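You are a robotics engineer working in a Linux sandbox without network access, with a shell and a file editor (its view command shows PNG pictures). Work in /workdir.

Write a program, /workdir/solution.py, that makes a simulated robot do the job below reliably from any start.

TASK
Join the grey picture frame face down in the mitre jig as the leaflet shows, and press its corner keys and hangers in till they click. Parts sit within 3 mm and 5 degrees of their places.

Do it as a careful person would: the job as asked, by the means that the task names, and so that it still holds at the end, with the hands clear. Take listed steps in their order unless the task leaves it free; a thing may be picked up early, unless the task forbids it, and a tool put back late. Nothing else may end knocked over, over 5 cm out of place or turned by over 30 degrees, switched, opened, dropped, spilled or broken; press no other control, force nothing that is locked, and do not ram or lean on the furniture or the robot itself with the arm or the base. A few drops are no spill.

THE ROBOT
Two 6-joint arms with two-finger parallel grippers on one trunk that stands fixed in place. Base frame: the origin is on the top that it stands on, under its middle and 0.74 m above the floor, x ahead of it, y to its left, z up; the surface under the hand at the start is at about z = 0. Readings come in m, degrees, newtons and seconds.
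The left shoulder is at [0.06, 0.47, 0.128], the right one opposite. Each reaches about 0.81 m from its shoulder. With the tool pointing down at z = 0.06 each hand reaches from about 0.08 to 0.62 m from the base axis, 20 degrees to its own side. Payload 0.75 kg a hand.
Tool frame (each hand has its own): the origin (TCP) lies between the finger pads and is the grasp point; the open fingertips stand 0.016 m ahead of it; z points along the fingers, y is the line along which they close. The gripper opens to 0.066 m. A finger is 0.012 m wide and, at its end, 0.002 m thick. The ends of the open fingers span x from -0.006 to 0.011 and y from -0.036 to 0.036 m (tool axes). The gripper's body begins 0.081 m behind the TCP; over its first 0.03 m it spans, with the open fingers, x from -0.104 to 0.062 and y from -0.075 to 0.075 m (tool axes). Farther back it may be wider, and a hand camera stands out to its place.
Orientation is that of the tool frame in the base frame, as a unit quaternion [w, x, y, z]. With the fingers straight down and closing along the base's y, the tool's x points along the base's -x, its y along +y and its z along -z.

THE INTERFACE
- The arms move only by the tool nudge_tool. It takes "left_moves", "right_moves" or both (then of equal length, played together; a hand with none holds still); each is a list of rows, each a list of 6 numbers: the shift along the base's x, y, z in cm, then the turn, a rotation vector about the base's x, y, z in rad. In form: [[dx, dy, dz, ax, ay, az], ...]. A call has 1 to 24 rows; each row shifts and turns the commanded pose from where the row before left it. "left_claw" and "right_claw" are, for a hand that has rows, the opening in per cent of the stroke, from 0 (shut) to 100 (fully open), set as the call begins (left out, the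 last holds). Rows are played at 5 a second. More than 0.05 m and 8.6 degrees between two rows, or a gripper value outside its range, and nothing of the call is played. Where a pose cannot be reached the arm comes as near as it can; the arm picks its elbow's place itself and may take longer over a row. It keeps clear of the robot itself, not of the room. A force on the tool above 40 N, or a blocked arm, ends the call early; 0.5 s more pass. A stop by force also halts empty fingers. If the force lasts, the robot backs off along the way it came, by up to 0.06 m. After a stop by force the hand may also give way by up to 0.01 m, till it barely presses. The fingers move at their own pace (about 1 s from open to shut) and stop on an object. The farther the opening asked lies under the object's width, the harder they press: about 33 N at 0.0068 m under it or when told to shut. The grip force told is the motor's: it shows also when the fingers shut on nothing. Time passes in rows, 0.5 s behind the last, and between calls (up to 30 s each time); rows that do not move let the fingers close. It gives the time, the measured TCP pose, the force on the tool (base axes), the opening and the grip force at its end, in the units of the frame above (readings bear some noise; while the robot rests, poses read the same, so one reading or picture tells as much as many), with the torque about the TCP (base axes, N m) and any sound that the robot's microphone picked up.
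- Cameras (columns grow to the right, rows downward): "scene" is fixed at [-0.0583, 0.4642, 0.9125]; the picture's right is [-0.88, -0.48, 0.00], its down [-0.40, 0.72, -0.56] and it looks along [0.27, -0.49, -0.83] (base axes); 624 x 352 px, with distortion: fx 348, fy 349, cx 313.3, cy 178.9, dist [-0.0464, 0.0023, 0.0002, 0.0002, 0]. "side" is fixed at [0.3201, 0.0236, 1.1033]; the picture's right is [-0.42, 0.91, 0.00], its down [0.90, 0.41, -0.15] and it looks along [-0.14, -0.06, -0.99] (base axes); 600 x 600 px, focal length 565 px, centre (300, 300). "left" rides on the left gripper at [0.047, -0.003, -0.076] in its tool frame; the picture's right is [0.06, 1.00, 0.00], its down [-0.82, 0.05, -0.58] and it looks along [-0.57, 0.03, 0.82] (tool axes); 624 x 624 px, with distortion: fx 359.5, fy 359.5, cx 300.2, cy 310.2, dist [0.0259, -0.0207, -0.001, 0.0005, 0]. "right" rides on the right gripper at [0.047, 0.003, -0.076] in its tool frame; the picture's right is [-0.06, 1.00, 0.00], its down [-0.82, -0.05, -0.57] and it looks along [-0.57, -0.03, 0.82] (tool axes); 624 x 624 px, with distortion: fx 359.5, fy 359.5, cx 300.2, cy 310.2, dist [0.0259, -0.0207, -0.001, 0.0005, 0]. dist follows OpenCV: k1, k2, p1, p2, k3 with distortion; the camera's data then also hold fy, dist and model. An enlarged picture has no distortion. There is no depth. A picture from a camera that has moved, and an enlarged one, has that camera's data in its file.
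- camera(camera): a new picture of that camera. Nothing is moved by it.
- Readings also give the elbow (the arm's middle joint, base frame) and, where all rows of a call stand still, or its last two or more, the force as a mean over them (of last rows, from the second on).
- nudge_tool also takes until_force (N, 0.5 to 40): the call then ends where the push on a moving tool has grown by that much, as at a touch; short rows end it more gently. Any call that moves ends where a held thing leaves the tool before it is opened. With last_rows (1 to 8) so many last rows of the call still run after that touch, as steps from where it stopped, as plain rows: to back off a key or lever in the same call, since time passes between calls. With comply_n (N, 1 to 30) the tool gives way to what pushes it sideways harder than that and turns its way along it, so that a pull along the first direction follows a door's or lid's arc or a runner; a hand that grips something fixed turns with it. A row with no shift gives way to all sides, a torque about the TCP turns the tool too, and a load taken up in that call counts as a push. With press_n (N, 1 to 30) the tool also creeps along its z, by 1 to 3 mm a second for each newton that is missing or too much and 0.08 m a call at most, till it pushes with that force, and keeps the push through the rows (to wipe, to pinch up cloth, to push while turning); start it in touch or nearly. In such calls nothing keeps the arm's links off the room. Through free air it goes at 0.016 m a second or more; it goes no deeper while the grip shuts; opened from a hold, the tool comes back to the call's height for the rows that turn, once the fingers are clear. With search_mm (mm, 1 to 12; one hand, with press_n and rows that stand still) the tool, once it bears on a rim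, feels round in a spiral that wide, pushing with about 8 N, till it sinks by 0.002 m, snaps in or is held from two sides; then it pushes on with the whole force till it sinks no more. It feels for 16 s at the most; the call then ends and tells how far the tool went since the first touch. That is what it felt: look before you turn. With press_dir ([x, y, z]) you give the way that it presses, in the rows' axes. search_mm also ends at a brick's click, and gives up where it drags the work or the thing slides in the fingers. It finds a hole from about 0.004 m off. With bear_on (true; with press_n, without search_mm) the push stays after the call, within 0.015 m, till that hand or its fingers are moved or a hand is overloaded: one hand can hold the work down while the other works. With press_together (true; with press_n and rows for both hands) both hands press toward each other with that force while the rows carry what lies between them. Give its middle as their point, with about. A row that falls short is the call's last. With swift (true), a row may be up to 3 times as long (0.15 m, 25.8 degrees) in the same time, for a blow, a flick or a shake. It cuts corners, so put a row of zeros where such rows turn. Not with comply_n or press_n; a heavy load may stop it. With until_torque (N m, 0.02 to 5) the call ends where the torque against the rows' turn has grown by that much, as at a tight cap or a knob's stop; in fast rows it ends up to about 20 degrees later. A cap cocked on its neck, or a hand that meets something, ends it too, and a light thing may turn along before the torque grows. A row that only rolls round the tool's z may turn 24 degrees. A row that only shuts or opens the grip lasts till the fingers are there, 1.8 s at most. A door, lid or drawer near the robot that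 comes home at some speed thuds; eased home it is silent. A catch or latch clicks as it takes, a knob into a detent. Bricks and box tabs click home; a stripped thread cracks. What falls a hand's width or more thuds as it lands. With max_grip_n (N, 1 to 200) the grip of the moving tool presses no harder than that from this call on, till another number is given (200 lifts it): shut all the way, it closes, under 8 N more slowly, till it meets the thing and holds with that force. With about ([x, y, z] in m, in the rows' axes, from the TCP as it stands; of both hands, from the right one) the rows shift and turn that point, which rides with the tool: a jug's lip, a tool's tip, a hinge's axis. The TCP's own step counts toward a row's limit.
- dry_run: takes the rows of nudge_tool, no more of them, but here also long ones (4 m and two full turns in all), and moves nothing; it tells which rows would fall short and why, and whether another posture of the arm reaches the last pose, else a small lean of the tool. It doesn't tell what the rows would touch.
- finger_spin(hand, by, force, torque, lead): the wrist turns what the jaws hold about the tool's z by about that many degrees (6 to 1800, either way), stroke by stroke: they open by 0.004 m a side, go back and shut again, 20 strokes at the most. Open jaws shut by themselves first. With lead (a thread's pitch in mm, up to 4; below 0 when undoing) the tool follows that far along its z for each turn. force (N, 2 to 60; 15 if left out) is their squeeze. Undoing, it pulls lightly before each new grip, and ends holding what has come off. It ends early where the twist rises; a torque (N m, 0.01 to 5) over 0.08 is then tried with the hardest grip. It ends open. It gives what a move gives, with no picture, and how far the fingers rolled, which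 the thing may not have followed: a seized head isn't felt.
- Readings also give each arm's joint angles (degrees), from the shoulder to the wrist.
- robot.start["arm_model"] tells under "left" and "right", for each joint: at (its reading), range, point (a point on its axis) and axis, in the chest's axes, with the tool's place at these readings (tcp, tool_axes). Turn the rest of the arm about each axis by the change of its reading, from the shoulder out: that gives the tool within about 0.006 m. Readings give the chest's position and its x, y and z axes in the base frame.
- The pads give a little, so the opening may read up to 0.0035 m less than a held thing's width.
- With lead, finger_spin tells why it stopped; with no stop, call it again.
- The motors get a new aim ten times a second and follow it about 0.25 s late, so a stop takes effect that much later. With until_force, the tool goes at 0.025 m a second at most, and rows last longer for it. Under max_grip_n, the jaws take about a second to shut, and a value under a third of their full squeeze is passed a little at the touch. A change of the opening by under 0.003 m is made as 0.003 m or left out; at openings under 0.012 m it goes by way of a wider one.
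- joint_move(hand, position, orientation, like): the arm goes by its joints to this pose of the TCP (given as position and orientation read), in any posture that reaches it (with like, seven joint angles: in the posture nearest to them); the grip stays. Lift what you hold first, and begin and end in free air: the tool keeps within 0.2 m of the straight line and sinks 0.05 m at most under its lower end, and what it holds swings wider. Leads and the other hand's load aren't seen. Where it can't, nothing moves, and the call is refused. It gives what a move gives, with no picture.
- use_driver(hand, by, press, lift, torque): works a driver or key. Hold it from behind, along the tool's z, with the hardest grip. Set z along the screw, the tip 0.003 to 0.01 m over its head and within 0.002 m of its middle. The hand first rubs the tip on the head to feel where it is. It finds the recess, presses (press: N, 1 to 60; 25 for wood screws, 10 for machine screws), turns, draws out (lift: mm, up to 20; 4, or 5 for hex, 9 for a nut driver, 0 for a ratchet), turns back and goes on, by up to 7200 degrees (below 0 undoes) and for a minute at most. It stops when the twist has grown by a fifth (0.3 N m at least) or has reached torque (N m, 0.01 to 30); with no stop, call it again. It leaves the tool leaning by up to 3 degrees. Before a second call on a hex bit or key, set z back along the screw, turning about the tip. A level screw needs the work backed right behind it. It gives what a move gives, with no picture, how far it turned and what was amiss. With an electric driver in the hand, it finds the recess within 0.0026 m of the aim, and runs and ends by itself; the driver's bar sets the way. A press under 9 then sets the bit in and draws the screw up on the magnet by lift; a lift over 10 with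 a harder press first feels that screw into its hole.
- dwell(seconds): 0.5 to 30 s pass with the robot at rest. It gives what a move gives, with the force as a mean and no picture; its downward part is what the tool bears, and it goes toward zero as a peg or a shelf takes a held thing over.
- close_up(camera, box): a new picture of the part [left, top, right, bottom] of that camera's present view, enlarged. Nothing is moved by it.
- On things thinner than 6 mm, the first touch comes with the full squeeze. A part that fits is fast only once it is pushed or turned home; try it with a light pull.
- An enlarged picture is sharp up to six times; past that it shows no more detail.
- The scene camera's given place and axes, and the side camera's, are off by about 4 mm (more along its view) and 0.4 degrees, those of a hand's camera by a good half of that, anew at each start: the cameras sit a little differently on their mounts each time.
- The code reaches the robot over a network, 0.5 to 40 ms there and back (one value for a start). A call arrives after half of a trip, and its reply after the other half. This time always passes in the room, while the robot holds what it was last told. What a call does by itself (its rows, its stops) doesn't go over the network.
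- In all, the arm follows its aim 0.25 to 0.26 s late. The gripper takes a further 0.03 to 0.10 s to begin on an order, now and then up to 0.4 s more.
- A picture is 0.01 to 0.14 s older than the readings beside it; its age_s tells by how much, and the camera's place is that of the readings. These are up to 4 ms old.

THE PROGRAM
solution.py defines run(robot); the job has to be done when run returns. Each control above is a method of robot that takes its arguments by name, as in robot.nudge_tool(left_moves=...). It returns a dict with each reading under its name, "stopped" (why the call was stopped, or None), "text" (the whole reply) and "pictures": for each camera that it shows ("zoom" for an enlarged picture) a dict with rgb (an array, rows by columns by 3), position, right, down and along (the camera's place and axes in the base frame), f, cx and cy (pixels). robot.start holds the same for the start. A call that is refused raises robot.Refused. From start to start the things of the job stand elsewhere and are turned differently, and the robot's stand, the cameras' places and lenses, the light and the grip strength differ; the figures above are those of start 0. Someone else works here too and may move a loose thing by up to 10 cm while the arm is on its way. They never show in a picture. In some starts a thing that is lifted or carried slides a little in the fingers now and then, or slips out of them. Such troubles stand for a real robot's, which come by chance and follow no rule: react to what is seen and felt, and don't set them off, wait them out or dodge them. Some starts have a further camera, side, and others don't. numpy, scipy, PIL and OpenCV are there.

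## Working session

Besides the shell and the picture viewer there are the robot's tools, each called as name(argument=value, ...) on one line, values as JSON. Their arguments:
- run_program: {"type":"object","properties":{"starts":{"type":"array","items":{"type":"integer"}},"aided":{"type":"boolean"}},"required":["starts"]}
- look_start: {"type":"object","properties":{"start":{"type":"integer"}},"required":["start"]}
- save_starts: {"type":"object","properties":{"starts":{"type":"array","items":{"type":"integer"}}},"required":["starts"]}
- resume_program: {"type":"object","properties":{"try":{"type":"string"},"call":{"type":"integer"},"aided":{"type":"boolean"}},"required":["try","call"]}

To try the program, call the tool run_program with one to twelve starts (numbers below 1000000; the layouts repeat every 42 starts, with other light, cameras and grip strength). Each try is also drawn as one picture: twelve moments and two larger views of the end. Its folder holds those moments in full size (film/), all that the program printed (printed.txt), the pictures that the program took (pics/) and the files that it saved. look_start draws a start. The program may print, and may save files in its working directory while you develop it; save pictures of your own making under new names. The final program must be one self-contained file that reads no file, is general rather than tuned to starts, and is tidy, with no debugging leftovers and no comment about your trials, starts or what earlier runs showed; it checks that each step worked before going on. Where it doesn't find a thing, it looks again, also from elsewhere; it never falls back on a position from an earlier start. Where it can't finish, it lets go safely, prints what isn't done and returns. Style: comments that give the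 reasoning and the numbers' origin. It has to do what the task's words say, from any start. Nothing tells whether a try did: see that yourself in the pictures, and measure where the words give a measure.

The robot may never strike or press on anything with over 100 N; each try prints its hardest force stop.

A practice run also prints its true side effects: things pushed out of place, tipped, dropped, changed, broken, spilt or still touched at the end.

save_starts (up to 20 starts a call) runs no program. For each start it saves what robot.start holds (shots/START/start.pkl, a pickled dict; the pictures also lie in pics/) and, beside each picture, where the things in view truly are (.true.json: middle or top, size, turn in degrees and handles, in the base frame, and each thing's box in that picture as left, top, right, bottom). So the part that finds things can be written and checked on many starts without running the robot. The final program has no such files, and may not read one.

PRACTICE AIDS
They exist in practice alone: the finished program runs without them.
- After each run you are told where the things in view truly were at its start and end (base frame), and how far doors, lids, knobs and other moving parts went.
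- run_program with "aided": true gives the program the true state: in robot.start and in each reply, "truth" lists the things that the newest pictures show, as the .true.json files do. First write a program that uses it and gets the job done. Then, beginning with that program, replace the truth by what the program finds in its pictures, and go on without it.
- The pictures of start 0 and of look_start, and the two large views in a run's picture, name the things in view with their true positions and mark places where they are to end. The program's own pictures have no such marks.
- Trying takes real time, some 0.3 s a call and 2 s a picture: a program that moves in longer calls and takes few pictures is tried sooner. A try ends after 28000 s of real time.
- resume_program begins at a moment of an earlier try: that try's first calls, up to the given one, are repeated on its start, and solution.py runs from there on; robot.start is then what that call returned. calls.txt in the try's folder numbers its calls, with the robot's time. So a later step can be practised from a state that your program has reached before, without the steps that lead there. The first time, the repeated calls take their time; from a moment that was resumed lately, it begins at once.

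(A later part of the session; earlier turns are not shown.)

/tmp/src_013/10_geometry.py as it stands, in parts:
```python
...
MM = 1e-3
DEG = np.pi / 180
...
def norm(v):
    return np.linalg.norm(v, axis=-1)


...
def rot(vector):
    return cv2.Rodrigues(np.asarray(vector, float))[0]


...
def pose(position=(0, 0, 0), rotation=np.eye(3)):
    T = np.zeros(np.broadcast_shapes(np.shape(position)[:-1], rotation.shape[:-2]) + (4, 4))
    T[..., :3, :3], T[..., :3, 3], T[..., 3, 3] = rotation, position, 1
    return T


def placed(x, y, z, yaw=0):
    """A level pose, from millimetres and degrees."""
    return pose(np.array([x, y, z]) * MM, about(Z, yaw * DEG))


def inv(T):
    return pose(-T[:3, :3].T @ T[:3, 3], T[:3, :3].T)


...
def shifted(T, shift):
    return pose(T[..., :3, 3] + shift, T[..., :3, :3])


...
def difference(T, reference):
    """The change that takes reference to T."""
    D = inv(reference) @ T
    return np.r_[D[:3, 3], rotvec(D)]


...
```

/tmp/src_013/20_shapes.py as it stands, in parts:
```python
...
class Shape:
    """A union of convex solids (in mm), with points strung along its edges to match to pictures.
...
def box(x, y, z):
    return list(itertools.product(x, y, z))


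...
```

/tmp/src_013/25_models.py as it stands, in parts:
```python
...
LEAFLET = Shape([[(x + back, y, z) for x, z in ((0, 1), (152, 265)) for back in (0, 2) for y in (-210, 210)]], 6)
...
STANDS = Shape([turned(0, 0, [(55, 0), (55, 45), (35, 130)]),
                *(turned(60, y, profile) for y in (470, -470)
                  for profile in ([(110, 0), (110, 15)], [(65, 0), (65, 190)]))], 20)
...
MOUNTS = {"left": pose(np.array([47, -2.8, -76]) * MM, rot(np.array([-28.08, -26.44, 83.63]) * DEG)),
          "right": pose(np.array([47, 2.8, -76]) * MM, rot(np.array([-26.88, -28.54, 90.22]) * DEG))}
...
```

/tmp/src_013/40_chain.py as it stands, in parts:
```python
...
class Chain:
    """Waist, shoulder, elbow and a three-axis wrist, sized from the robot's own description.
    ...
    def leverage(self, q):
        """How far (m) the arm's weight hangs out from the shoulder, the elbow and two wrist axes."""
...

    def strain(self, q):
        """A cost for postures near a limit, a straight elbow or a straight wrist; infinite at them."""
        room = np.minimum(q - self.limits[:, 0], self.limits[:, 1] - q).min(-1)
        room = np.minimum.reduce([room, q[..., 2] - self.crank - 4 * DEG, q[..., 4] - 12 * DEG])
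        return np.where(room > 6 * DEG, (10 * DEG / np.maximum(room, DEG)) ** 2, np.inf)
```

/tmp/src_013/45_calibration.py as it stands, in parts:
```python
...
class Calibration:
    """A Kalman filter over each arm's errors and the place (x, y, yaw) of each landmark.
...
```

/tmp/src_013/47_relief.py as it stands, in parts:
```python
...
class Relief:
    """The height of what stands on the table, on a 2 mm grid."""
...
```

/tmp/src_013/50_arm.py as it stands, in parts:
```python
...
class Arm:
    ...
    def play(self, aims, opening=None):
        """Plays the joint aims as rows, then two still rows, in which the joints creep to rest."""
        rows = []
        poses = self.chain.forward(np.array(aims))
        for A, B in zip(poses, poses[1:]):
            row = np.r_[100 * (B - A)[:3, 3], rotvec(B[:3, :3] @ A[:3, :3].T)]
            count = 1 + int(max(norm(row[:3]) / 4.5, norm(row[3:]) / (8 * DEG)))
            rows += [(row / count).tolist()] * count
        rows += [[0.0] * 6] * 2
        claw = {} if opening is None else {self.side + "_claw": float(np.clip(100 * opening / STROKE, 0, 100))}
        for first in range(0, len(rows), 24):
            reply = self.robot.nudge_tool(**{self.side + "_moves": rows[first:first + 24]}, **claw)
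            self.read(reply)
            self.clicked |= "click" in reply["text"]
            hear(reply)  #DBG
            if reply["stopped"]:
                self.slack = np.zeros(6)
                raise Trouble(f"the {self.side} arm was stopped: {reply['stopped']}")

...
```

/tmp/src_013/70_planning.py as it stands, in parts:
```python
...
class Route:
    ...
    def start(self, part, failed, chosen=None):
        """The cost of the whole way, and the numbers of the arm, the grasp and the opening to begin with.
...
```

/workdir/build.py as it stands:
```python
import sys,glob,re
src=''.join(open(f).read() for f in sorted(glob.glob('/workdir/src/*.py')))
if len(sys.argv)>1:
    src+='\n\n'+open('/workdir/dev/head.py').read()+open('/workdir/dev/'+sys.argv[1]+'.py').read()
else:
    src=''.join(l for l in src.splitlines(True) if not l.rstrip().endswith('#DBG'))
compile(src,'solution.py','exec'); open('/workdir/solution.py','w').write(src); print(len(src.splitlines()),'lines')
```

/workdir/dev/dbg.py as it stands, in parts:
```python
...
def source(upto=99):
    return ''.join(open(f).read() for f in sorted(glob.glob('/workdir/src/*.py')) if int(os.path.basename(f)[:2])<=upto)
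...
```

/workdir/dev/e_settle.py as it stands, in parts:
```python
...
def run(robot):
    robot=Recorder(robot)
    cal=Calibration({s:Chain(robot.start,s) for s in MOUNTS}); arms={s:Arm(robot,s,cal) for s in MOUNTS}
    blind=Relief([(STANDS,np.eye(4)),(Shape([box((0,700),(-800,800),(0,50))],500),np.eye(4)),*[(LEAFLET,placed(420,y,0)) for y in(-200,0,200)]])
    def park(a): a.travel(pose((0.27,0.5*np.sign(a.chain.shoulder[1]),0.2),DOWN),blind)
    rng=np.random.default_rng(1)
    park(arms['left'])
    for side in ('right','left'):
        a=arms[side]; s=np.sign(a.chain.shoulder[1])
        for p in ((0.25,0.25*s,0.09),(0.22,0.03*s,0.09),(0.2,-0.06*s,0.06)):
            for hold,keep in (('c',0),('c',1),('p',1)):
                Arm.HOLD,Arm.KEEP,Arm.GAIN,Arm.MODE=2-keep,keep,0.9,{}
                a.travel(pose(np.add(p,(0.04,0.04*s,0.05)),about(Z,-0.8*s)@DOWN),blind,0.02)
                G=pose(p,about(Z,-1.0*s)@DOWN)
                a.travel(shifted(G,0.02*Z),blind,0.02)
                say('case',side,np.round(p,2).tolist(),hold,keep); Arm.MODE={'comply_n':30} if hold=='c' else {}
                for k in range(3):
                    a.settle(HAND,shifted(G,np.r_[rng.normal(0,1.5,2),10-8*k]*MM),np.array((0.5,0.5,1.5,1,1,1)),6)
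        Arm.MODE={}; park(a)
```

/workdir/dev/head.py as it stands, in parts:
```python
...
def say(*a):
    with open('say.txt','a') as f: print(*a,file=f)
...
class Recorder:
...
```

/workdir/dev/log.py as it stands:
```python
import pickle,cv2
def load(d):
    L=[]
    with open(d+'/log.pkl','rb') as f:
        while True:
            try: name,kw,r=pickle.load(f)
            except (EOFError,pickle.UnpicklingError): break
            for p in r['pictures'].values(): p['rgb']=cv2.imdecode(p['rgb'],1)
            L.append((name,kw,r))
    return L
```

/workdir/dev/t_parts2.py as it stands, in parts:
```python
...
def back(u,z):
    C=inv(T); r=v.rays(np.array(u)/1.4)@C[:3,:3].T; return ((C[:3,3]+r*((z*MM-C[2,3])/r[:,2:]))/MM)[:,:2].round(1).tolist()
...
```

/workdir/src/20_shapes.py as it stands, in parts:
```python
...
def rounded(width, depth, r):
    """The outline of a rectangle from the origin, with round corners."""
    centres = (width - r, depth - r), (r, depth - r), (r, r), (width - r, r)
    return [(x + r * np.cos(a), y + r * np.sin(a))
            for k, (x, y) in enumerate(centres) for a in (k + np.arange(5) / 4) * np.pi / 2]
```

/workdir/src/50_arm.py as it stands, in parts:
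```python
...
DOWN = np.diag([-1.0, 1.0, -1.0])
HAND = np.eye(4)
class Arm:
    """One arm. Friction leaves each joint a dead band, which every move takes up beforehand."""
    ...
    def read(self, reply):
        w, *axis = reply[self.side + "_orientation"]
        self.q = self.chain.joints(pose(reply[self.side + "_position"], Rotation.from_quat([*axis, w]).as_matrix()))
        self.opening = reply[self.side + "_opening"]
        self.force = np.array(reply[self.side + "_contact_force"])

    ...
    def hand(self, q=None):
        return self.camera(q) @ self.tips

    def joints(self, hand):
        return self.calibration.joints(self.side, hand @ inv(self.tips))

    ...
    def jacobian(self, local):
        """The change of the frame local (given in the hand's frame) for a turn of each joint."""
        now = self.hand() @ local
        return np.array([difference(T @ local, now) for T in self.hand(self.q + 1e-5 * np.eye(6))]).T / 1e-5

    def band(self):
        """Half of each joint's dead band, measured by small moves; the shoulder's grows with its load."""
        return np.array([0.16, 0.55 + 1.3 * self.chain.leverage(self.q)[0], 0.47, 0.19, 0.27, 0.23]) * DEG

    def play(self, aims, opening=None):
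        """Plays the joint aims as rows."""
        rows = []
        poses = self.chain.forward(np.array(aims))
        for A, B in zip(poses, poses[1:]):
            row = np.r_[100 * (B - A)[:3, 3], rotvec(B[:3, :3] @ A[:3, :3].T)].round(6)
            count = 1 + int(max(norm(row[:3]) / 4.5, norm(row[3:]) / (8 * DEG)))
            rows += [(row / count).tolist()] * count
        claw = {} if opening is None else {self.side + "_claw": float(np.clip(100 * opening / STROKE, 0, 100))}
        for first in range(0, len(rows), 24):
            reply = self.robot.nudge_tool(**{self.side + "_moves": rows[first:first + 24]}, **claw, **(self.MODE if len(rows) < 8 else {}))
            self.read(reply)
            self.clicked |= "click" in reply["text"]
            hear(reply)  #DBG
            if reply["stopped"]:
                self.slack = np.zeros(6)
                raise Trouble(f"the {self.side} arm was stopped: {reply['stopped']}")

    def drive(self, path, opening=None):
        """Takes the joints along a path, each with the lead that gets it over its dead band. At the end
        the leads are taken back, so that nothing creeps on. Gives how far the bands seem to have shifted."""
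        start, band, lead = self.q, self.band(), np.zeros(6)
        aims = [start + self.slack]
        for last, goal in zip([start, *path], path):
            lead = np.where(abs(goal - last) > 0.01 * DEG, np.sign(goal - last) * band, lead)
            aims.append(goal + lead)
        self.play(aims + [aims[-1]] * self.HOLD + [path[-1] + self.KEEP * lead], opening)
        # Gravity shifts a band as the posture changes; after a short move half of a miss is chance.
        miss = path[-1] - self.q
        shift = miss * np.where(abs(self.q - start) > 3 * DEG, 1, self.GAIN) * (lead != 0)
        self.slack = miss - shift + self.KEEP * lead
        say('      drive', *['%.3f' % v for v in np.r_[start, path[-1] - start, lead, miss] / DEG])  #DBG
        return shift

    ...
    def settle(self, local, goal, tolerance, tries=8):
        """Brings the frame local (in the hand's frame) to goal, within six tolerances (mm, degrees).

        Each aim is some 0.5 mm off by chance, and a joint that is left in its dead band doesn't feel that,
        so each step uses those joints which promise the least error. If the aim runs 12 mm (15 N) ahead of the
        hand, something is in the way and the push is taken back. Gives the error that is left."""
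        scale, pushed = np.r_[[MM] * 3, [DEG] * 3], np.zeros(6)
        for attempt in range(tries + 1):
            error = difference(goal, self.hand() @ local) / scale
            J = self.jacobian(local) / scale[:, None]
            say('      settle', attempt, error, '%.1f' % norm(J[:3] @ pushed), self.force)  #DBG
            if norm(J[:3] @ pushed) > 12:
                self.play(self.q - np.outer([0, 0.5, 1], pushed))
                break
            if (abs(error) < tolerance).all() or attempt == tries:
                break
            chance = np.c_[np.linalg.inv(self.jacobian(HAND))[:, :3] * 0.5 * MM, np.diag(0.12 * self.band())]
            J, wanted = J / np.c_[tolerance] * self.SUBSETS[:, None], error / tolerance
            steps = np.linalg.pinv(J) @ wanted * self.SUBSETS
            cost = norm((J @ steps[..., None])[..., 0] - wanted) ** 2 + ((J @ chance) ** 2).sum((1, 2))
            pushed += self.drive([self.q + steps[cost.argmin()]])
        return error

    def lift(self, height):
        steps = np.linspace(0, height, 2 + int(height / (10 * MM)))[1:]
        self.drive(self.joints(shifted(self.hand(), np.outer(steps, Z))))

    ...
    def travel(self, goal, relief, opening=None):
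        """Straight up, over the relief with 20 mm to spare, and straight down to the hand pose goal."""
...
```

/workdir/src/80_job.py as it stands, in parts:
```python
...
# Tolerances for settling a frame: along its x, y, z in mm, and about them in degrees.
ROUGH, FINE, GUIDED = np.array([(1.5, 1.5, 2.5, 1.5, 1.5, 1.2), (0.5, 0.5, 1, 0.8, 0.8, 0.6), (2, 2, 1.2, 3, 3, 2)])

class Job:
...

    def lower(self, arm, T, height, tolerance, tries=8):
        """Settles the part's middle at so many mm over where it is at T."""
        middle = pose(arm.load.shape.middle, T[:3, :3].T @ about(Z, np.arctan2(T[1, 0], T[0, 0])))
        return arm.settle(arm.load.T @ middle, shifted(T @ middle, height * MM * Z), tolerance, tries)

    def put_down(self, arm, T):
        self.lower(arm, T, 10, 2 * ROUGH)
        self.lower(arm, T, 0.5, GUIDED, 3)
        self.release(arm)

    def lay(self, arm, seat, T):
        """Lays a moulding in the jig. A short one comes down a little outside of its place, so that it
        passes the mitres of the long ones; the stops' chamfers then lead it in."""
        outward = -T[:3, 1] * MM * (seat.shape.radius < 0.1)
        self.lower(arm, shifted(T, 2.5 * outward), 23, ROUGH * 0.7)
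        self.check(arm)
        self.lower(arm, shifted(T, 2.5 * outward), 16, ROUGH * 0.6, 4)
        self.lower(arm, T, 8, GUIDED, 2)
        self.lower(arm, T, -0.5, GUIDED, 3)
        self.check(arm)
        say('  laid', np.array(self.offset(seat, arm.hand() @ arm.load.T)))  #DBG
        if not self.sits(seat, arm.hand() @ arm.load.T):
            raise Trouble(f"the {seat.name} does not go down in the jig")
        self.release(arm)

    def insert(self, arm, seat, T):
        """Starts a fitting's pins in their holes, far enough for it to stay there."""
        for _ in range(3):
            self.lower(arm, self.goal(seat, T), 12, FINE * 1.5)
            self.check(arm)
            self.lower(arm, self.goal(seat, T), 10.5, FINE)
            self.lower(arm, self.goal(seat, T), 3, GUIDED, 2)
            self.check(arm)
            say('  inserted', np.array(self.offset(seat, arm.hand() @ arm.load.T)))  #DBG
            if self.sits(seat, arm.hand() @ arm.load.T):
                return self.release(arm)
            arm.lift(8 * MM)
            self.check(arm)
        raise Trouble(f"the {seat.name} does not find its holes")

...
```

```bash
cd /workdir/dev && cat > t_band.py <<'E'
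from dbg import *
import log,sys,collections
exec(source(40)); np.set_printoptions(precision=2,suppress=True,linewidth=190,floatmode='fixed',sign=' ')
def moves(d,h):
    L=log.load('/workdir/runs/'+d); ch=Chain(L[0][2],h)
    def tool(r): q=r[h+'_orientation']; return pose(r[h+'_position'],Rotation.from_quat([*q[1:],q[0]]).as_matrix())
    C=tool(L[0][2]); q=ch.joints(C); out=[]; grp=0
    for n,(name,kw,r) in enumerate(L):
        if name=='nudge_tool' and h+'_moves' in kw:
            A=[]
            for row in kw[h+'_moves']: C=pose(C[:3,3]+np.array(row[:3])/100,rot(row[3:])@C[:3,:3]); A.append(ch.joints(C))
            if r['stopped']: C=tool(r)
            q1=ch.joints(tool(r)); big=abs(q1-q).max()>5*DEG or h+'_claw' in kw; grp+=big
            if not big: out.append(dict(grp=(d,h,grp),mode=('comply_n' in kw,len(A)),edge=(A[min(1,len(A)-1)]-q1)/DEG,dq=(q1-q)/DEG,q=q1/DEG,pull=(A[-2]-A[-1])/DEG if len(A)>1 else 0,lev=ch.leverage(q1)))
            q=q1
    return out
if __name__=='__main__':
    M=[m for d in sys.argv[1:] for h in('left','right') for m in moves(d,h)]
    for mode in sorted({m['mode'] for m in M}):
        for lo,hi in((0,65),(65,105),(105,180)):
            out=[]
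            for j in range(6):
                X=[];Y=[];G=collections.defaultdict(list)
                for m in M:
                    if m['mode']==mode and lo<m['q'][2]<hi and abs(m['dq'][j])>0.12 and (mode[1]==3 or abs(m['pull'][j])>.05): G[m['grp']].append((np.sign(m['dq'][j]),m['edge'][j]))
                n=0
                for g in G.values():
                    g=np.array(g); g-=g.mean(0); X+=list(g[:,0]); Y+=list(g[:,1]); n+=len(g)-1
                X=np.array(X);Y=np.array(Y)
                if n<3: out.append('      -       '); continue
                b=X@Y/max(X@X,1e-9); out.append('%5.2f/%.2f(%2d)'%(b,np.sqrt(((Y-b*X)**2).sum()/(n-1)),n))
            print(mode,'%3d'%lo,*out)
E
python t_band.py 017_start0 017_start2; python t_band.py 015_start0 015_start1 015_start2
```

```text
(False, 2)   0       -              -              -              -              -              -       
(False, 2)  65       -              -              -              -              -              -       
(False, 2) 105       -              -              -              -              -              -       
(False, 3)   0  0.09/0.19( 3)  1.07/0.78(20)  0.19/0.50(39)  0.10/0.12(41)  0.08/0.33(41)  0.12/0.14(41)
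(False, 3)  65       -         1.21/0.12( 8)  0.15/0.28(18)  0.10/0.14(29)  0.11/0.27(29)  0.07/0.21(23)
(False, 3) 105       -         0.81/0.15(20)  0.00/0.26( 5)  0.09/0.15(28)  0.13/0.18(30)  0.06/0.24(21)
(False, 4)   0       -              -              -              -              -              -       
(False, 4)  65       -              -              -              -              -              -       
(False, 4) 105       -              -              -              -              -              -       
(False, 5)   0       -              -              -              -              -              -       
(False, 5)  65       -              -              -              -              -              -       
(False, 5) 105       -              -              -              -              -              -       
(True, 3)   0       -         1.08/0.63(11)  0.14/0.35(40)  0.10/0.13(48)  0.07/0.26(39)  0.12/0.16(31)
(True, 3)  65       -         1.10/0.26(14)  0.07/0.29(18)  0.13/0.13(37)  0.14/0.24(35)  0.12/0.16(32)
(True, 3) 105  0.00/0.03( 3)  0.87/0.15(10)  0.16/0.25( 7)  0.08/0.13(26)  0.20/0.14(22)  0.07/0.23(22)
(True, 4)   0       -         1.14/0.68(14)  0.30/0.40(22)  0.14/0.13(25)  0.25/0.20(26)  0.14/0.10(20)
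(True, 4)  65       -         1.20/0.04( 4)       -         0.13/0.07(21)  0.21/0.16(30)  0.15/0.11(22)
(True, 4) 105       -         0.00/0.07( 7)  0.00/0.13( 6)  0.11/0.06(18)  0.19/0.11(18)  0.15/0.21(17)
(False, 4)   0       -         0.98/0.71(76)  0.11/0.71(122)  0.10/0.10(109) -0.03/0.47(121)  0.13/0.12(86)
(False, 4)  65       -         1.16/0.17(38)  0.30/0.21(10)  0.13/0.11(72)  0.16/0.18(74)  0.09/0.15(47)
(False, 4) 105       -         0.84/0.15(45)  0.60/0.16(22)  0.11/0.13(69)  0.22/0.14(59)  0.12/0.21(42)
(False, 5)   0       -              -              -              -              -              -       
(False, 5)  65       -              -              -              -              -              -       
(False, 5) 105       -              -              -              -              -              -       
(False, 6)   0       -         0.86/0.79(29)  0.14/0.78(60)  0.10/0.08(43)  0.10/0.44(54)  0.14/0.12(31)
(False, 6)  65       -         1.10/0.16(10)  0.32/0.18( 7)  0.14/0.13(34)  0.21/0.19(31)  0.15/0.14(24)
(False, 6) 105       -         0.86/0.15(18)  0.00/0.11( 6)  0.15/0.12(23)  0.17/0.20(26)  0.20/0.11(15)
```

```bash
cd /workdir && cat > dev/e_noise4.py <<'E'
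np.set_printoptions(precision=2,suppress=True,linewidth=190,floatmode='fixed',sign=' ')
def run(robot):
    robot=Recorder(robot)
    cal=Calibration({s:Chain(robot.start,s) for s in MOUNTS}); arms={s:Arm(robot,s,cal) for s in MOUNTS}
    blind=Relief([(STANDS,np.eye(4)),(Shape([box((0,700),(-800,800),(0,50))],500),np.eye(4)),*[(LEAFLET,placed(420,y,0)) for y in(-200,0,200)]])
    def park(a): a.travel(pose((0.27,0.5*np.sign(a.chain.shoulder[1]),0.2),DOWN),blind)
    park(arms['left']); a=arms['right']
    a.travel(pose((0.2,0.05,0.09),DOWN),blind,0.02)
    aim=a.q.copy(); say('q',aim/DEG)
    for mode in ({'comply_n':30},{}):
        Arm.MODE=mode
        for j in range(6):
            leads=[]
            for rep in range(2):
                for s in (1,-1):
                    for step in ((3 if j==1 else 1.5),0.3,0.3,0.3,0.3):
                        new=aim.copy(); new[j]+=s*step*DEG; a.play([aim,new,new,new]); aim=new; leads.append((aim-a.q)[j]/DEG)
            say(bool(mode),j,np.array(leads))
E
python build.py e_noise4
```

```text
1586 lines
```

run_program(starts=[0], aided=true)

```text
start 0: the program ran to its end; ended at 280 s after 242 calls; force stops 0; side effects: none; picture: runs/018_start0/film.png
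truly, at the start (base frame, m): plain long moulding middle [0.298, 0.246, 0.016], turned -4.0 degrees; plain short moulding middle [0.306, 0.365, 0.016], turned -4.0 degrees; drilled long moulding middle [0.302, 0.306, 0.016], turned -4.0 degrees; drilled short moulding middle [0.293, 0.186, 0.016], turned -4.0 degrees; corner key middle [0.242, -0.395, 0.015], turned 167.0 degrees; corner key middle [0.445, -0.232, 0.009], turned -101.0 degrees; corner key middle [0.3, -0.234, 0.017], turned 79.0 degrees; corner key middle [0.407, -0.399, 0.012], turned 143.0 degrees; bridge hanger middle [0.109, -0.221, 0.005], turned -110.0 degrees; bridge hanger middle [0.324, -0.394, 0.011], turned 27.0 degrees; mitre jig middle [0.29, -0.03, 0.014], turned -90.0 degrees; lantern plinth middle [0.577, -0.508, 0.012], turned -77.0 degrees; fittings board middle [0.31, -0.31, 0.009], turned -90.0 degrees; joining leaflet middle [0.585, -0.044, 0.133], turned -90.0 degrees; moulding board middle [0.3, 0.276, 0.003], turned -94.0 degrees
truly, at the end (base frame, m): plain long moulding middle [0.298, 0.246, 0.016], turned -4.0 degrees; plain short moulding middle [0.306, 0.365, 0.016], turned -4.0 degrees; drilled long moulding middle [0.302, 0.306, 0.016], turned -4.0 degrees; drilled short moulding middle [0.293, 0.186, 0.016], turned -4.0 degrees; corner key middle [0.242, -0.395, 0.015], turned 167.0 degrees; corner key middle [0.445, -0.232, 0.009], turned -101.0 degrees; corner key middle [0.3, -0.234, 0.017], turned 79.0 degrees; corner key middle [0.407, -0.399, 0.012], turned 143.0 degrees; bridge hanger middle [0.109, -0.221, 0.005], turned -110.0 degrees; bridge hanger middle [0.324, -0.394, 0.011], turned 27.0 degrees; mitre jig middle [0.29, -0.03, 0.014], turned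 -90.0 degrees; moulding board middle [0.3, 0.276, 0.003], turned -94.0 degrees; fittings board middle [0.31, -0.31, 0.009], turned -90.0 degrees; joining leaflet middle [0.585, -0.044, 0.133], turned -90.0 degrees
```

```bash
cd /workdir && grep -v drive runs/018_start0/say.txt
```

```text
q [74.98 41.16 52.11 -0.80 87.94 75.02]
True 0 [ 0.04  0.06  0.26  0.28  0.29 -0.25 -0.10 -0.16 -0.11 -0.14  0.19  0.19  0.15  0.29  0.21 -0.13 -0.09 -0.11 -0.09 -0.26]
True 1 [ 1.34  1.27  1.28  1.64  1.09 -1.17 -1.44 -1.48 -1.53 -1.37  1.20  1.37  1.01  1.22  1.57 -0.97 -1.25 -1.48 -1.52 -1.71]
True 2 [ 0.20 -0.27 -0.23 -0.27  0.21 -0.81 -0.78 -0.17  0.09 -0.02 -0.20  0.10 -0.36 -0.25 -0.57 -0.21 -0.40 -0.51 -0.46 -0.30]
True 3 [ 0.34  0.17  0.50  0.51  0.34  0.01 -0.18 -0.01 -0.31  0.09  0.28  0.58  0.43  0.68  0.31  0.20 -0.13  0.16 -0.14 -0.13]
True 4 [ 0.43  0.25  0.56  0.62  0.55 -0.04 -0.43  0.19 -0.09 -0.33  0.24  0.70  0.25  0.20  0.05 -0.13 -0.16 -0.32 -0.25 -0.32]
True 5 [-0.03  0.28  0.26  0.34  0.27 -0.40 -0.30 -0.56 -0.41 -0.24  0.34  0.07  0.15 -0.01  0.29 -0.28 -0.29 -0.56 -0.39 -0.24]
False 0 [ 0.16  0.27  0.29  0.22  0.24 -0.12 -0.13 -0.10 -0.05 -0.10  0.22  0.22  0.26  0.36  0.24 -0.02 -0.34 -0.18 -0.14 -0.15]
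False 1 [ 1.01  1.33  1.50  1.22  1.47 -1.24 -1.49 -1.35 -1.63 -1.63  1.13  1.39  1.29  1.63  1.18 -0.97 -1.19 -1.37 -1.51 -1.75]
False 2 [ 0.31  0.40 -0.00 -0.43 -0.01 -1.06 -0.46 -0.18 -0.22 -0.36  0.24  0.08 -0.28  0.05  0.09 -0.10 -0.03 -0.31 -0.11 -0.20]
False 3 [ 0.18  0.48  0.50  0.29  0.31  0.12 -0.07  0.11 -0.19  0.12  0.39  0.22  0.52  0.12  0.42 -0.02 -0.32 -0.03 -0.33  0.03]
False 4 [ 0.15  0.03  0.29  0.08 -0.13 -0.41 -0.19  0.24 -0.05 -0.31  0.20  0.72  0.94  0.19  0.41 -0.25 -0.18 -0.35 -0.22 -0.37]
False 5 [ 0.17  0.15  0.45  0.18  0.20 -0.27 -0.37 -0.41 -0.27 -0.21  0.58  0.12  0.31  0.26  0.31 -0.37 -0.22 -0.41 -0.23 -0.30]
```

```bash
cd /workdir && python - <<'E'
s=open('src/50_arm.py').read()
s=s.replace("[0.16, 0.55 + 1.3 * self.chain.leverage(self.q)[0], 0.47, 0.19, 0.27, 0.23]","[0.19, 0.55 + 1.3 * self.chain.leverage(self.q)[0], 0.3, 0.14, 0.2, 0.16]")
s=s.replace("np.diag(0.12 * self.band())","np.diag([0.04, 0.1, 0.1, 0.1, 0.1, 0.1]) * DEG")
open('src/50_arm.py','w').write(s)
s=open('dev/e_settle.py').read()
s=s.replace("(('c',0),('c',1),('p',1))","(('c',0),('c',1),('p',0),('p',1))").replace("2-keep,keep,0.9,{}","2,keep,0.5,{}")
s=s.replace("((0.25,0.25*s,0.09),(0.22,0.03*s,0.09),(0.2,-0.06*s,0.06))","((0.22,0.03*s,0.06),(0.2,-0.06*s,0.06))").replace("range(3)","range(5)").replace("10-8*k","20-6*k")
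s=s.replace("default_rng(1)","default_rng(int(robot.start['left_position'][0]*1e4))").replace("shifted(G,0.02*Z)","shifted(G,0.03*Z)")
open('dev/e_settle.py','w').write(s)
E
python build.py e_settle
```

```text
1588 lines
```

run_program(starts=[0,2], aided=true)

```text
start 0: the program ran to its end; ended at 542 s after 384 calls; force stops 0; side effects: none; picture: runs/019_start0/film.png
truly, at the start (base frame, m): plain long moulding middle [0.298, 0.246, 0.016], turned -4.0 degrees; plain short moulding middle [0.306, 0.365, 0.016], turned -4.0 degrees; drilled long moulding middle [0.302, 0.306, 0.016], turned -4.0 degrees; drilled short moulding middle [0.293, 0.186, 0.016], turned -4.0 degrees; corner key middle [0.242, -0.395, 0.015], turned 167.0 degrees; corner key middle [0.445, -0.232, 0.009], turned -101.0 degrees; corner key middle [0.3, -0.234, 0.017], turned 79.0 degrees; corner key middle [0.407, -0.399, 0.012], turned 143.0 degrees; bridge hanger middle [0.109, -0.221, 0.005], turned -110.0 degrees; bridge hanger middle [0.324, -0.394, 0.011], turned 27.0 degrees; mitre jig middle [0.29, -0.03, 0.014], turned -90.0 degrees; lantern plinth middle [0.577, -0.508, 0.012], turned -77.0 degrees; fittings board middle [0.31, -0.31, 0.009], turned -90.0 degrees; joining leaflet middle [0.585, -0.044, 0.133], turned -90.0 degrees; moulding board middle [0.3, 0.276, 0.003], turned -94.0 degrees
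truly, at the end (base frame, m): plain long moulding middle [0.298, 0.246, 0.016], turned -4.0 degrees; plain short moulding middle [0.306, 0.365, 0.016], turned -4.0 degrees; drilled long moulding middle [0.302, 0.306, 0.016], turned -4.0 degrees; drilled short moulding middle [0.293, 0.186, 0.016], turned -4.0 degrees; corner key middle [0.242, -0.395, 0.015], turned 167.0 degrees; corner key middle [0.445, -0.232, 0.009], turned -101.0 degrees; corner key middle [0.3, -0.234, 0.017], turned 79.0 degrees; corner key middle [0.407, -0.399, 0.012], turned 143.0 degrees; bridge hanger middle [0.109, -0.221, 0.005], turned -110.0 degrees; bridge hanger middle [0.324, -0.394, 0.011], turned 27.0 degrees; fittings board middle [0.31, -0.31, 0.009], turned -90.0 degrees; moulding board middle [0.3, 0.276, 0.003], turned -94.0 degrees; lantern plinth middle [0.577, -0.508, 0.012], turned -77.0 degrees

start 2: the program ran to its end; ended at 519 s after 368 calls; force stops 0; side effects: none; picture: runs/019_start2/film.png
truly, at the start (base frame, m): plain long moulding middle [0.32, 0.345, 0.016], turned 0.0 degrees; plain short moulding middle [0.33, 0.5, 0.016], turned 151.0 degrees; drilled long moulding middle [0.32, 0.405, 0.016], turned 0.0 degrees; drilled short moulding middle [0.371, 0.262, 0.016], turned -4.0 degrees; corner key middle [0.221, -0.328, 0.009], turned 179.0 degrees; corner key middle [0.235, -0.243, 0.017], turned -86.0 degrees; corner key middle [0.308, -0.143, 0.017], turned -86.0 degrees; corner key middle [0.387, -0.269, 0.018], turned 130.0 degrees; bridge hanger middle [0.423, -0.128, 0.009], turned -16.0 degrees; bridge hanger middle [0.376, -0.197, 0.011], turned 18.0 degrees; fittings board middle [0.305, -0.201, 0.009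], turned -86.0 degrees; moulding board middle [0.32, 0.375, 0.003], turned -90.0 degrees; mitre jig middle [0.29, 0.07, 0.014], turned -90.0 degrees; joining leaflet middle [0.581, 0.072, 0.133], turned -89.0 degrees; lantern plinth middle [0.562, -0.404, 0.012], turned -101.0 degrees
truly, at the end (base frame, m): plain long moulding middle [0.32, 0.345, 0.016], turned 0.0 degrees; plain short moulding middle [0.33, 0.5, 0.016], turned 151.0 degrees; drilled long moulding middle [0.32, 0.405, 0.016], turned 0.0 degrees; drilled short moulding middle [0.371, 0.262, 0.016], turned -4.0 degrees; corner key middle [0.221, -0.328, 0.009], turned 179.0 degrees; corner key middle [0.235, -0.243, 0.017], turned -86.0 degrees; corner key middle [0.308, -0.143, 0.017], turned -86.0 degrees; corner key middle [0.387, -0.269, 0.018], turned 130.0 degrees; bridge hanger middle [0.423, -0.128, 0.009], turned -16.0 degrees; bridge hanger middle [0.376, -0.197, 0.011], turned 18.0 degrees; moulding board middle [0.32, 0.375, 0.003], turned -90.0 degrees; lantern plinth middle [0.562, -0.404, 0.012], turned -101.0 degrees; fittings board middle [0.305, -0.201, 0.009], turned -86.0 degrees
```

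```bash
cd /workdir/dev && python t_settle.py 019_start0 019_start2; python - <<'E'
import log
L=log.load('/workdir/runs/013_start0')
print([ (k,v) for k,v in L[37][2].items() if k not in('truth','pictures','text')][:8])
E
```

```text
('0.03', 'c', '0') n 20 tries 4.15 rms first [ 1.31  0.74  1.35  0.57  0.48  0.16] later [ 0.96  0.59  1.13  0.68  0.44  0.15]
('0.03', 'c', '1') n 20 tries 3.95 rms first [ 1.05  0.51  1.38  0.40  0.53  0.09] later [ 0.95  0.53  1.17  0.44  0.56  0.10]
('0.03', 'p', '0') n 20 tries 3.75 rms first [ 0.67  0.54  1.88  0.53  0.62  0.12] later [ 0.91  0.56  0.90  0.52  0.67  0.10]
('0.03', 'p', '1') n 20 tries 3.35 rms first [ 0.98  0.62  1.40  0.43  0.67  0.13] later [ 1.07  0.48  0.89  0.44  0.65  0.17]
('0.06', 'c', '0') n 20 tries 4.20 rms first [ 1.05  0.50  2.07  0.53  0.40  0.10] later [ 0.85  0.48  1.63  0.55  0.29  0.10]
('0.06', 'c', '1') n 20 tries 3.70 rms first [ 1.05  0.43  2.00  0.52  0.31  0.11] later [ 0.81  0.51  1.53  0.47  0.28  0.14]
('0.06', 'p', '0') n 20 tries 4.80 rms first [ 1.10  0.72  2.78  0.48  0.36  0.12] later [ 0.90  0.56  1.61  0.46  0.35  0.12]
('0.06', 'p', '1') n 20 tries 4.40 rms first [ 1.41  0.57  2.13  0.44  0.43  0.14] later [ 1.15  0.56  1.80  0.44  0.35  0.11]
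band error (miss along direction) for steps>0.3deg, small moves
019_start0 right  0.18/0.11(4) -0.02/0.21(93)  0.16/0.34(39)  0.02/0.14(57) -0.04/0.22(126) -0.00/0.15(46)
019_start0 left   nan/0.08(3)  0.07/0.22(76)  0.18/0.48(43) -0.03/0.17(66)  0.01/0.26(94) -0.02/0.16(21)
019_start2 right -0.07/0.08(3)  0.15/0.21(70) -0.09/0.52(39)  0.00/0.16(62) -0.09/0.29(95) -0.01/0.15(22)
019_start2 left   nan/nan(0)  0.13/0.19(83)  0.20/0.41(40) -0.00/0.16(70) -0.03/0.26(112) -0.03/0.18(54)
unmoved joints drift rms [0.043, 0.06, 0.242, 0.08, 0.194, 0.083]
[('stopped', None), ('taken', '')]
numpy/_core/_methods.py:222: RuntimeWarning: Degrees of freedom <= 0 for slice
  ret = _var(a, axis=axis, dtype=dtype, out=out, ddof=ddof,
numpy/_core/_methods.py:180: RuntimeWarning: invalid value encountered in divide
  arrmean = um.true_divide(arrmean, div, out=arrmean,
numpy/_core/_methods.py:214: RuntimeWarning: invalid value encountered in scalar divide
  ret = ret.dtype.type(ret / rcount)
```

```bash
cd /workdir && python - <<'E'
s=open('src/50_arm.py').read()
s=s.replace(", **(self.MODE if len(rows) < 8 else {}))",")")
s=s.replace('''        """Plays the joint aims as rows."""''','''        """Plays the joint aims as rows, then two still rows, in which the joints creep to rest."""''')
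s=s.replace('''            rows += [(row / count).tolist()] * count
''','''            rows += [(row / count).tolist()] * count
        rows += [[0.0] * 6] * 2
''')
s=s.replace(".round(6)\n","\n")
a=s.index('    def drive(self'); b=s.index('    def lift(self')
new='''    def drive(self, path, opening=None, learn=0.5):
        """Takes the joints along a path, each with the lead that gets it over its dead band.

        Gravity shifts the bands as the posture changes. After a long way all of a miss is put down to
        that, and after a short one the share learn, since the rest is chance. Gives this shift."""
        start, band, lead = self.q, self.band(), self.slack
        aims = [start + lead]
        for last, goal in zip([start, *path], path):
            lead = np.where(abs(goal - last) > 0.01 * DEG, np.sign(goal - last) * band, lead)
            aims.append(goal + lead)
        self.play(aims, opening)
        shift = (path[-1] - self.q) * np.where(abs(self.q - start) > 3 * DEG, 1, learn)
        self.slack = aims[-1] - self.q - shift
        return shift

    def grip(self, opening):
        start = self.q
        self.play([start], opening)
        for _ in range(4):
            before = self.opening
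            self.play([start])
            if abs(self.opening - before) < 0.2 * MM:
                break
        self.slack = self.slack + start - self.q

    def settle(self, local, goal, tolerance, tries=8, learn=0.5):
        """Brings the frame local (in the hand's frame) to goal, within six tolerances (mm, degrees).

        Each aim is some 0.4 mm and 0.1 degrees off by chance, which a joint left in its dead band doesn't
        follow, so each step uses the joints that promise the least error. If the aim runs 8 mm (10 N)
        ahead of the hand, something is in the way and the push is taken back. Gives the error left."""
        scale, pushed = np.r_[[MM] * 3, [DEG] * 3], np.zeros(6)
        for attempt in range(tries + 1):
            error = difference(goal, self.hand() @ local) / scale
            J = self.jacobian(local) / scale[:, None]
            say('      settle', attempt, error, '%.1f' % norm(J[:3] @ pushed), self.force)  #DBG
            if norm(J[:3] @ pushed) > 8:
                self.slack = self.slack + pushed
                self.drive([self.q], learn=0)
                break
            if (abs(error) < tolerance).all() or attempt == tries:
                break
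            chance = np.c_[np.linalg.inv(self.jacobian(HAND)) * scale * np.repeat([0.4, 0.1], 3), 0.2 * np.diag(self.band())]
            J, wanted = J / np.c_[tolerance] * self.SUBSETS[:, None], error / tolerance
            steps = np.linalg.pinv(J) @ wanted * self.SUBSETS
            cost = norm((J @ steps[..., None])[..., 0] - wanted) ** 2 + ((J @ chance) ** 2).sum((1, 2))
            pushed += self.drive([self.q + steps[cost.argmin()]], learn=learn)
        return error

'''
s=s[:a]+new+s[b:]
s=s.replace("start, band, lead = self.q, self.band(), self.slack\n        aims = [start + lead]","start, band = self.q, self.band()\n        aims, lead = [start + self.slack], np.clip(self.slack, -band, band)")
s=s.replace("0.2 * np.diag(self.band())","0.12 * np.diag(self.band())")
open('src/50_arm.py','w').write(s)
s=open('src/40_chain.py').read()
a=s.index('    def strain(self')
s=s[:a]+'''    def strain(self, q):
        """A cost for postures near a limit or a straight wrist, infinite at them, and for a stretched arm,
        whose elbow turns small errors of the aim into large ones of height."""
        room = np.minimum(np.minimum(q - self.limits[:, 0], self.limits[:, 1] - q).min(-1), q[..., 4] - 12 * DEG)
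        bend = q[..., 2] - self.crank
        cost = (10 * DEG / np.maximum(room, DEG)) ** 2 + (28 * DEG / np.maximum(bend, DEG)) ** 4
        return np.where((room > 6 * DEG) & (bend > 14 * DEG), cost, np.inf)
'''
open('src/40_chain.py','w').write(s)
s=open('src/80_job.py').read()
s=s.replace("np.array([(1.5, 1.5, 2.5, 1.5, 1.5, 1.2), (0.5, 0.5, 1, 0.8, 0.8, 0.6), (2, 2, 1.2, 3, 3, 2)])","np.array([(1.5, 1.5, 3, 1.5, 1.5, 1.2), (0.6, 0.6, 1.8, 1, 1, 0.8), (1.5, 1.5, 1.5, 2, 2, 1.5)])")
s=s.replace("def lower(self, arm, T, height, tolerance, tries=8):","def lower(self, arm, T, height, tolerance, tries=8, learn=0.5):").replace("height * MM * Z), tolerance, tries)","height * MM * Z), tolerance, tries, learn)")
s=s.replace("self.lower(arm, T, 0.5, GUIDED, 3)","self.lower(arm, T, -0.5, GUIDED, 2, 0)")
s=s.replace("self.lower(arm, T, 8, GUIDED, 2)\n        self.lower(arm, T, -0.5, GUIDED, 3)","self.lower(arm, T, 8, GUIDED, 1, 0)\n        self.lower(arm, T, -1.5, GUIDED, 2, 0)")
s=s.replace("self.lower(arm, self.goal(seat, T), 3, GUIDED, 2)","self.lower(arm, self.goal(seat, T), 3, GUIDED, 2, 0)")
open('src/80_job.py','w').write(s)
E
python build.py e_job
```

```text
1574 lines
```

run_program(starts=[0,1], aided=true)

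```text
start 0: the program ran to its end; ended at 864 s after 389 calls; force stops 0; side effects: none; picture: runs/020_start0/film.png
truly, at the start (base frame, m): plain long moulding middle [0.298, 0.246, 0.016], turned -4.0 degrees; plain short moulding middle [0.306, 0.365, 0.016], turned -4.0 degrees; drilled long moulding middle [0.302, 0.306, 0.016], turned -4.0 degrees; drilled short moulding middle [0.293, 0.186, 0.016], turned -4.0 degrees; corner key middle [0.242, -0.395, 0.015], turned 167.0 degrees; corner key middle [0.445, -0.232, 0.009], turned -101.0 degrees; corner key middle [0.3, -0.234, 0.017], turned 79.0 degrees; corner key middle [0.407, -0.399, 0.012], turned 143.0 degrees; bridge hanger middle [0.109, -0.221, 0.005], turned -110.0 degrees; bridge hanger middle [0.324, -0.394, 0.011], turned 27.0 degrees; mitre jig middle [0.29, -0.03, 0.014], turned -90.0 degrees; lantern plinth middle [0.577, -0.508, 0.012], turned -77.0 degrees; fittings board middle [0.31, -0.31, 0.009], turned -90.0 degrees; joining leaflet middle [0.585, -0.044, 0.133], turned -90.0 degrees; moulding board middle [0.3, 0.276, 0.003], turned -94.0 degrees
truly, at the end (base frame, m): plain long moulding middle [0.298, 0.252, 0.02], turned -5.0 degrees; plain short moulding middle [0.306, 0.365, 0.016], turned -4.0 degrees; drilled long moulding middle [0.366, -0.03, 0.024], turned 90.0 degrees; drilled short moulding middle [0.293, 0.186, 0.016], turned -4.0 degrees; corner key middle [0.242, -0.395, 0.015], turned 167.0 degrees; corner key middle [0.445, -0.232, 0.009], turned -101.0 degrees; corner key middle [0.3, -0.234, 0.017], turned 79.0 degrees; corner key middle [0.407, -0.399, 0.012], turned 143.0 degrees; bridge hanger middle [0.109, -0.221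, 0.005], turned -110.0 degrees; bridge hanger middle [0.324, -0.394, 0.011], turned 27.0 degrees; fittings board middle [0.31, -0.31, 0.009], turned -90.0 degrees; moulding board middle [0.3, 0.276, 0.003], turned -94.0 degrees; lantern plinth middle [0.577, -0.508, 0.012], turned -77.0 degrees
Trying again: the fingers don't get down beside the moulding
Trying again: the moulding is not where it was
Trying again: no moulding that is needed can be found
Trying again: no moulding that is needed can be found
Trying again: no moulding that is needed can be found
Trying again: no moulding that is needed can be found
left: ['plain long moulding', 'drilled short moulding', 'plain short moulding', 'near right corner key', 'far right corner key', 'far left corner key', 'near left corner key', 'far hanger', 'left hanger']

start 1: the program ran to its end; ended at 417 s after 299 calls; force stops 0; side effects: jn near is still touched; picture: runs/020_start1/film.png
truly, at the start (base frame, m): plain long moulding middle [0.315, 0.367, 0.016], turned 6.0 degrees; plain short moulding middle [0.361, 0.503, 0.016], turned -159.0 degrees; drilled long moulding middle [0.309, 0.427, 0.016], turned 6.0 degrees; drilled short moulding middle [0.321, 0.307, 0.016], turned 6.0 degrees; corner key middle [0.27, -0.334, 0.009], turned 106.0 degrees; corner key middle [0.181, -0.123, 0.012], turned -108.0 degrees; corner key middle [0.255, -0.227, 0.017], turned 180.0 degrees; corner key middle [0.36, -0.331, 0.009], turned 140.0 degrees; bridge hanger middle [0.349, -0.21, 0.011], turned 103.0 degrees; bridge hanger middle [0.427, -0.314, 0.007], turned 83.0 degrees; fittings board middle [0.31, -0.21, 0.009], turned -90.0 degrees; mitre jig middle [0.29, 0.07, 0.014],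 turned -90.0 degrees; moulding board middle [0.312, 0.397, 0.003], turned -84.0 degrees; joining leaflet middle [0.563, 0.024, 0.133], turned -87.0 degrees; lantern plinth middle [0.564, -0.382, 0.012], turned -64.0 degrees
truly, at the end (base frame, m): plain long moulding middle [0.254, 0.501, 0.21], turned -1.0 degrees; plain short moulding middle [0.287, -0.034, 0.028], turned 0.0 degrees; drilled long moulding middle [0.366, 0.071, 0.024], turned 90.0 degrees; drilled short moulding middle [0.29, 0.176, 0.024], turned -180.0 degrees; corner key middle [0.27, -0.334, 0.009], turned 106.0 degrees; corner key middle [0.221, -0.021, 0.038], turned -1.0 degrees; corner key middle [0.255, -0.227, 0.017], turned 180.0 degrees; corner key middle [0.36, -0.331, 0.009], turned 140.0 degrees; bridge hanger middle [0.349, -0.21, 0.011], turned 103.0 degrees; bridge hanger middle [0.427, -0.314, 0.007], turned 83.0 degrees; moulding board middle [0.312, 0.397, 0.003], turned -84.0 degrees; fittings board middle [0.31, -0.21, 0.009], turned -90.0 degrees; lantern plinth middle [0.564, -0.382, 0.012], turned -64.0 degrees
Trying again: the moulding is not where it was
Trying again: the plain long moulding does not go down in the jig
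Trying again: the plain long moulding does not go down in the jig
Trying again: the plain long moulding does not go down in the jig
Trying again: the plain long moulding does not go down in the jig
Trying again: the plain long moulding does not go down in the jig
left: ['plain long moulding', 'near right corner key', 'far right corner key', 'far left corner key', 'near left corner key', 'far hanger', 'left hanger']
```

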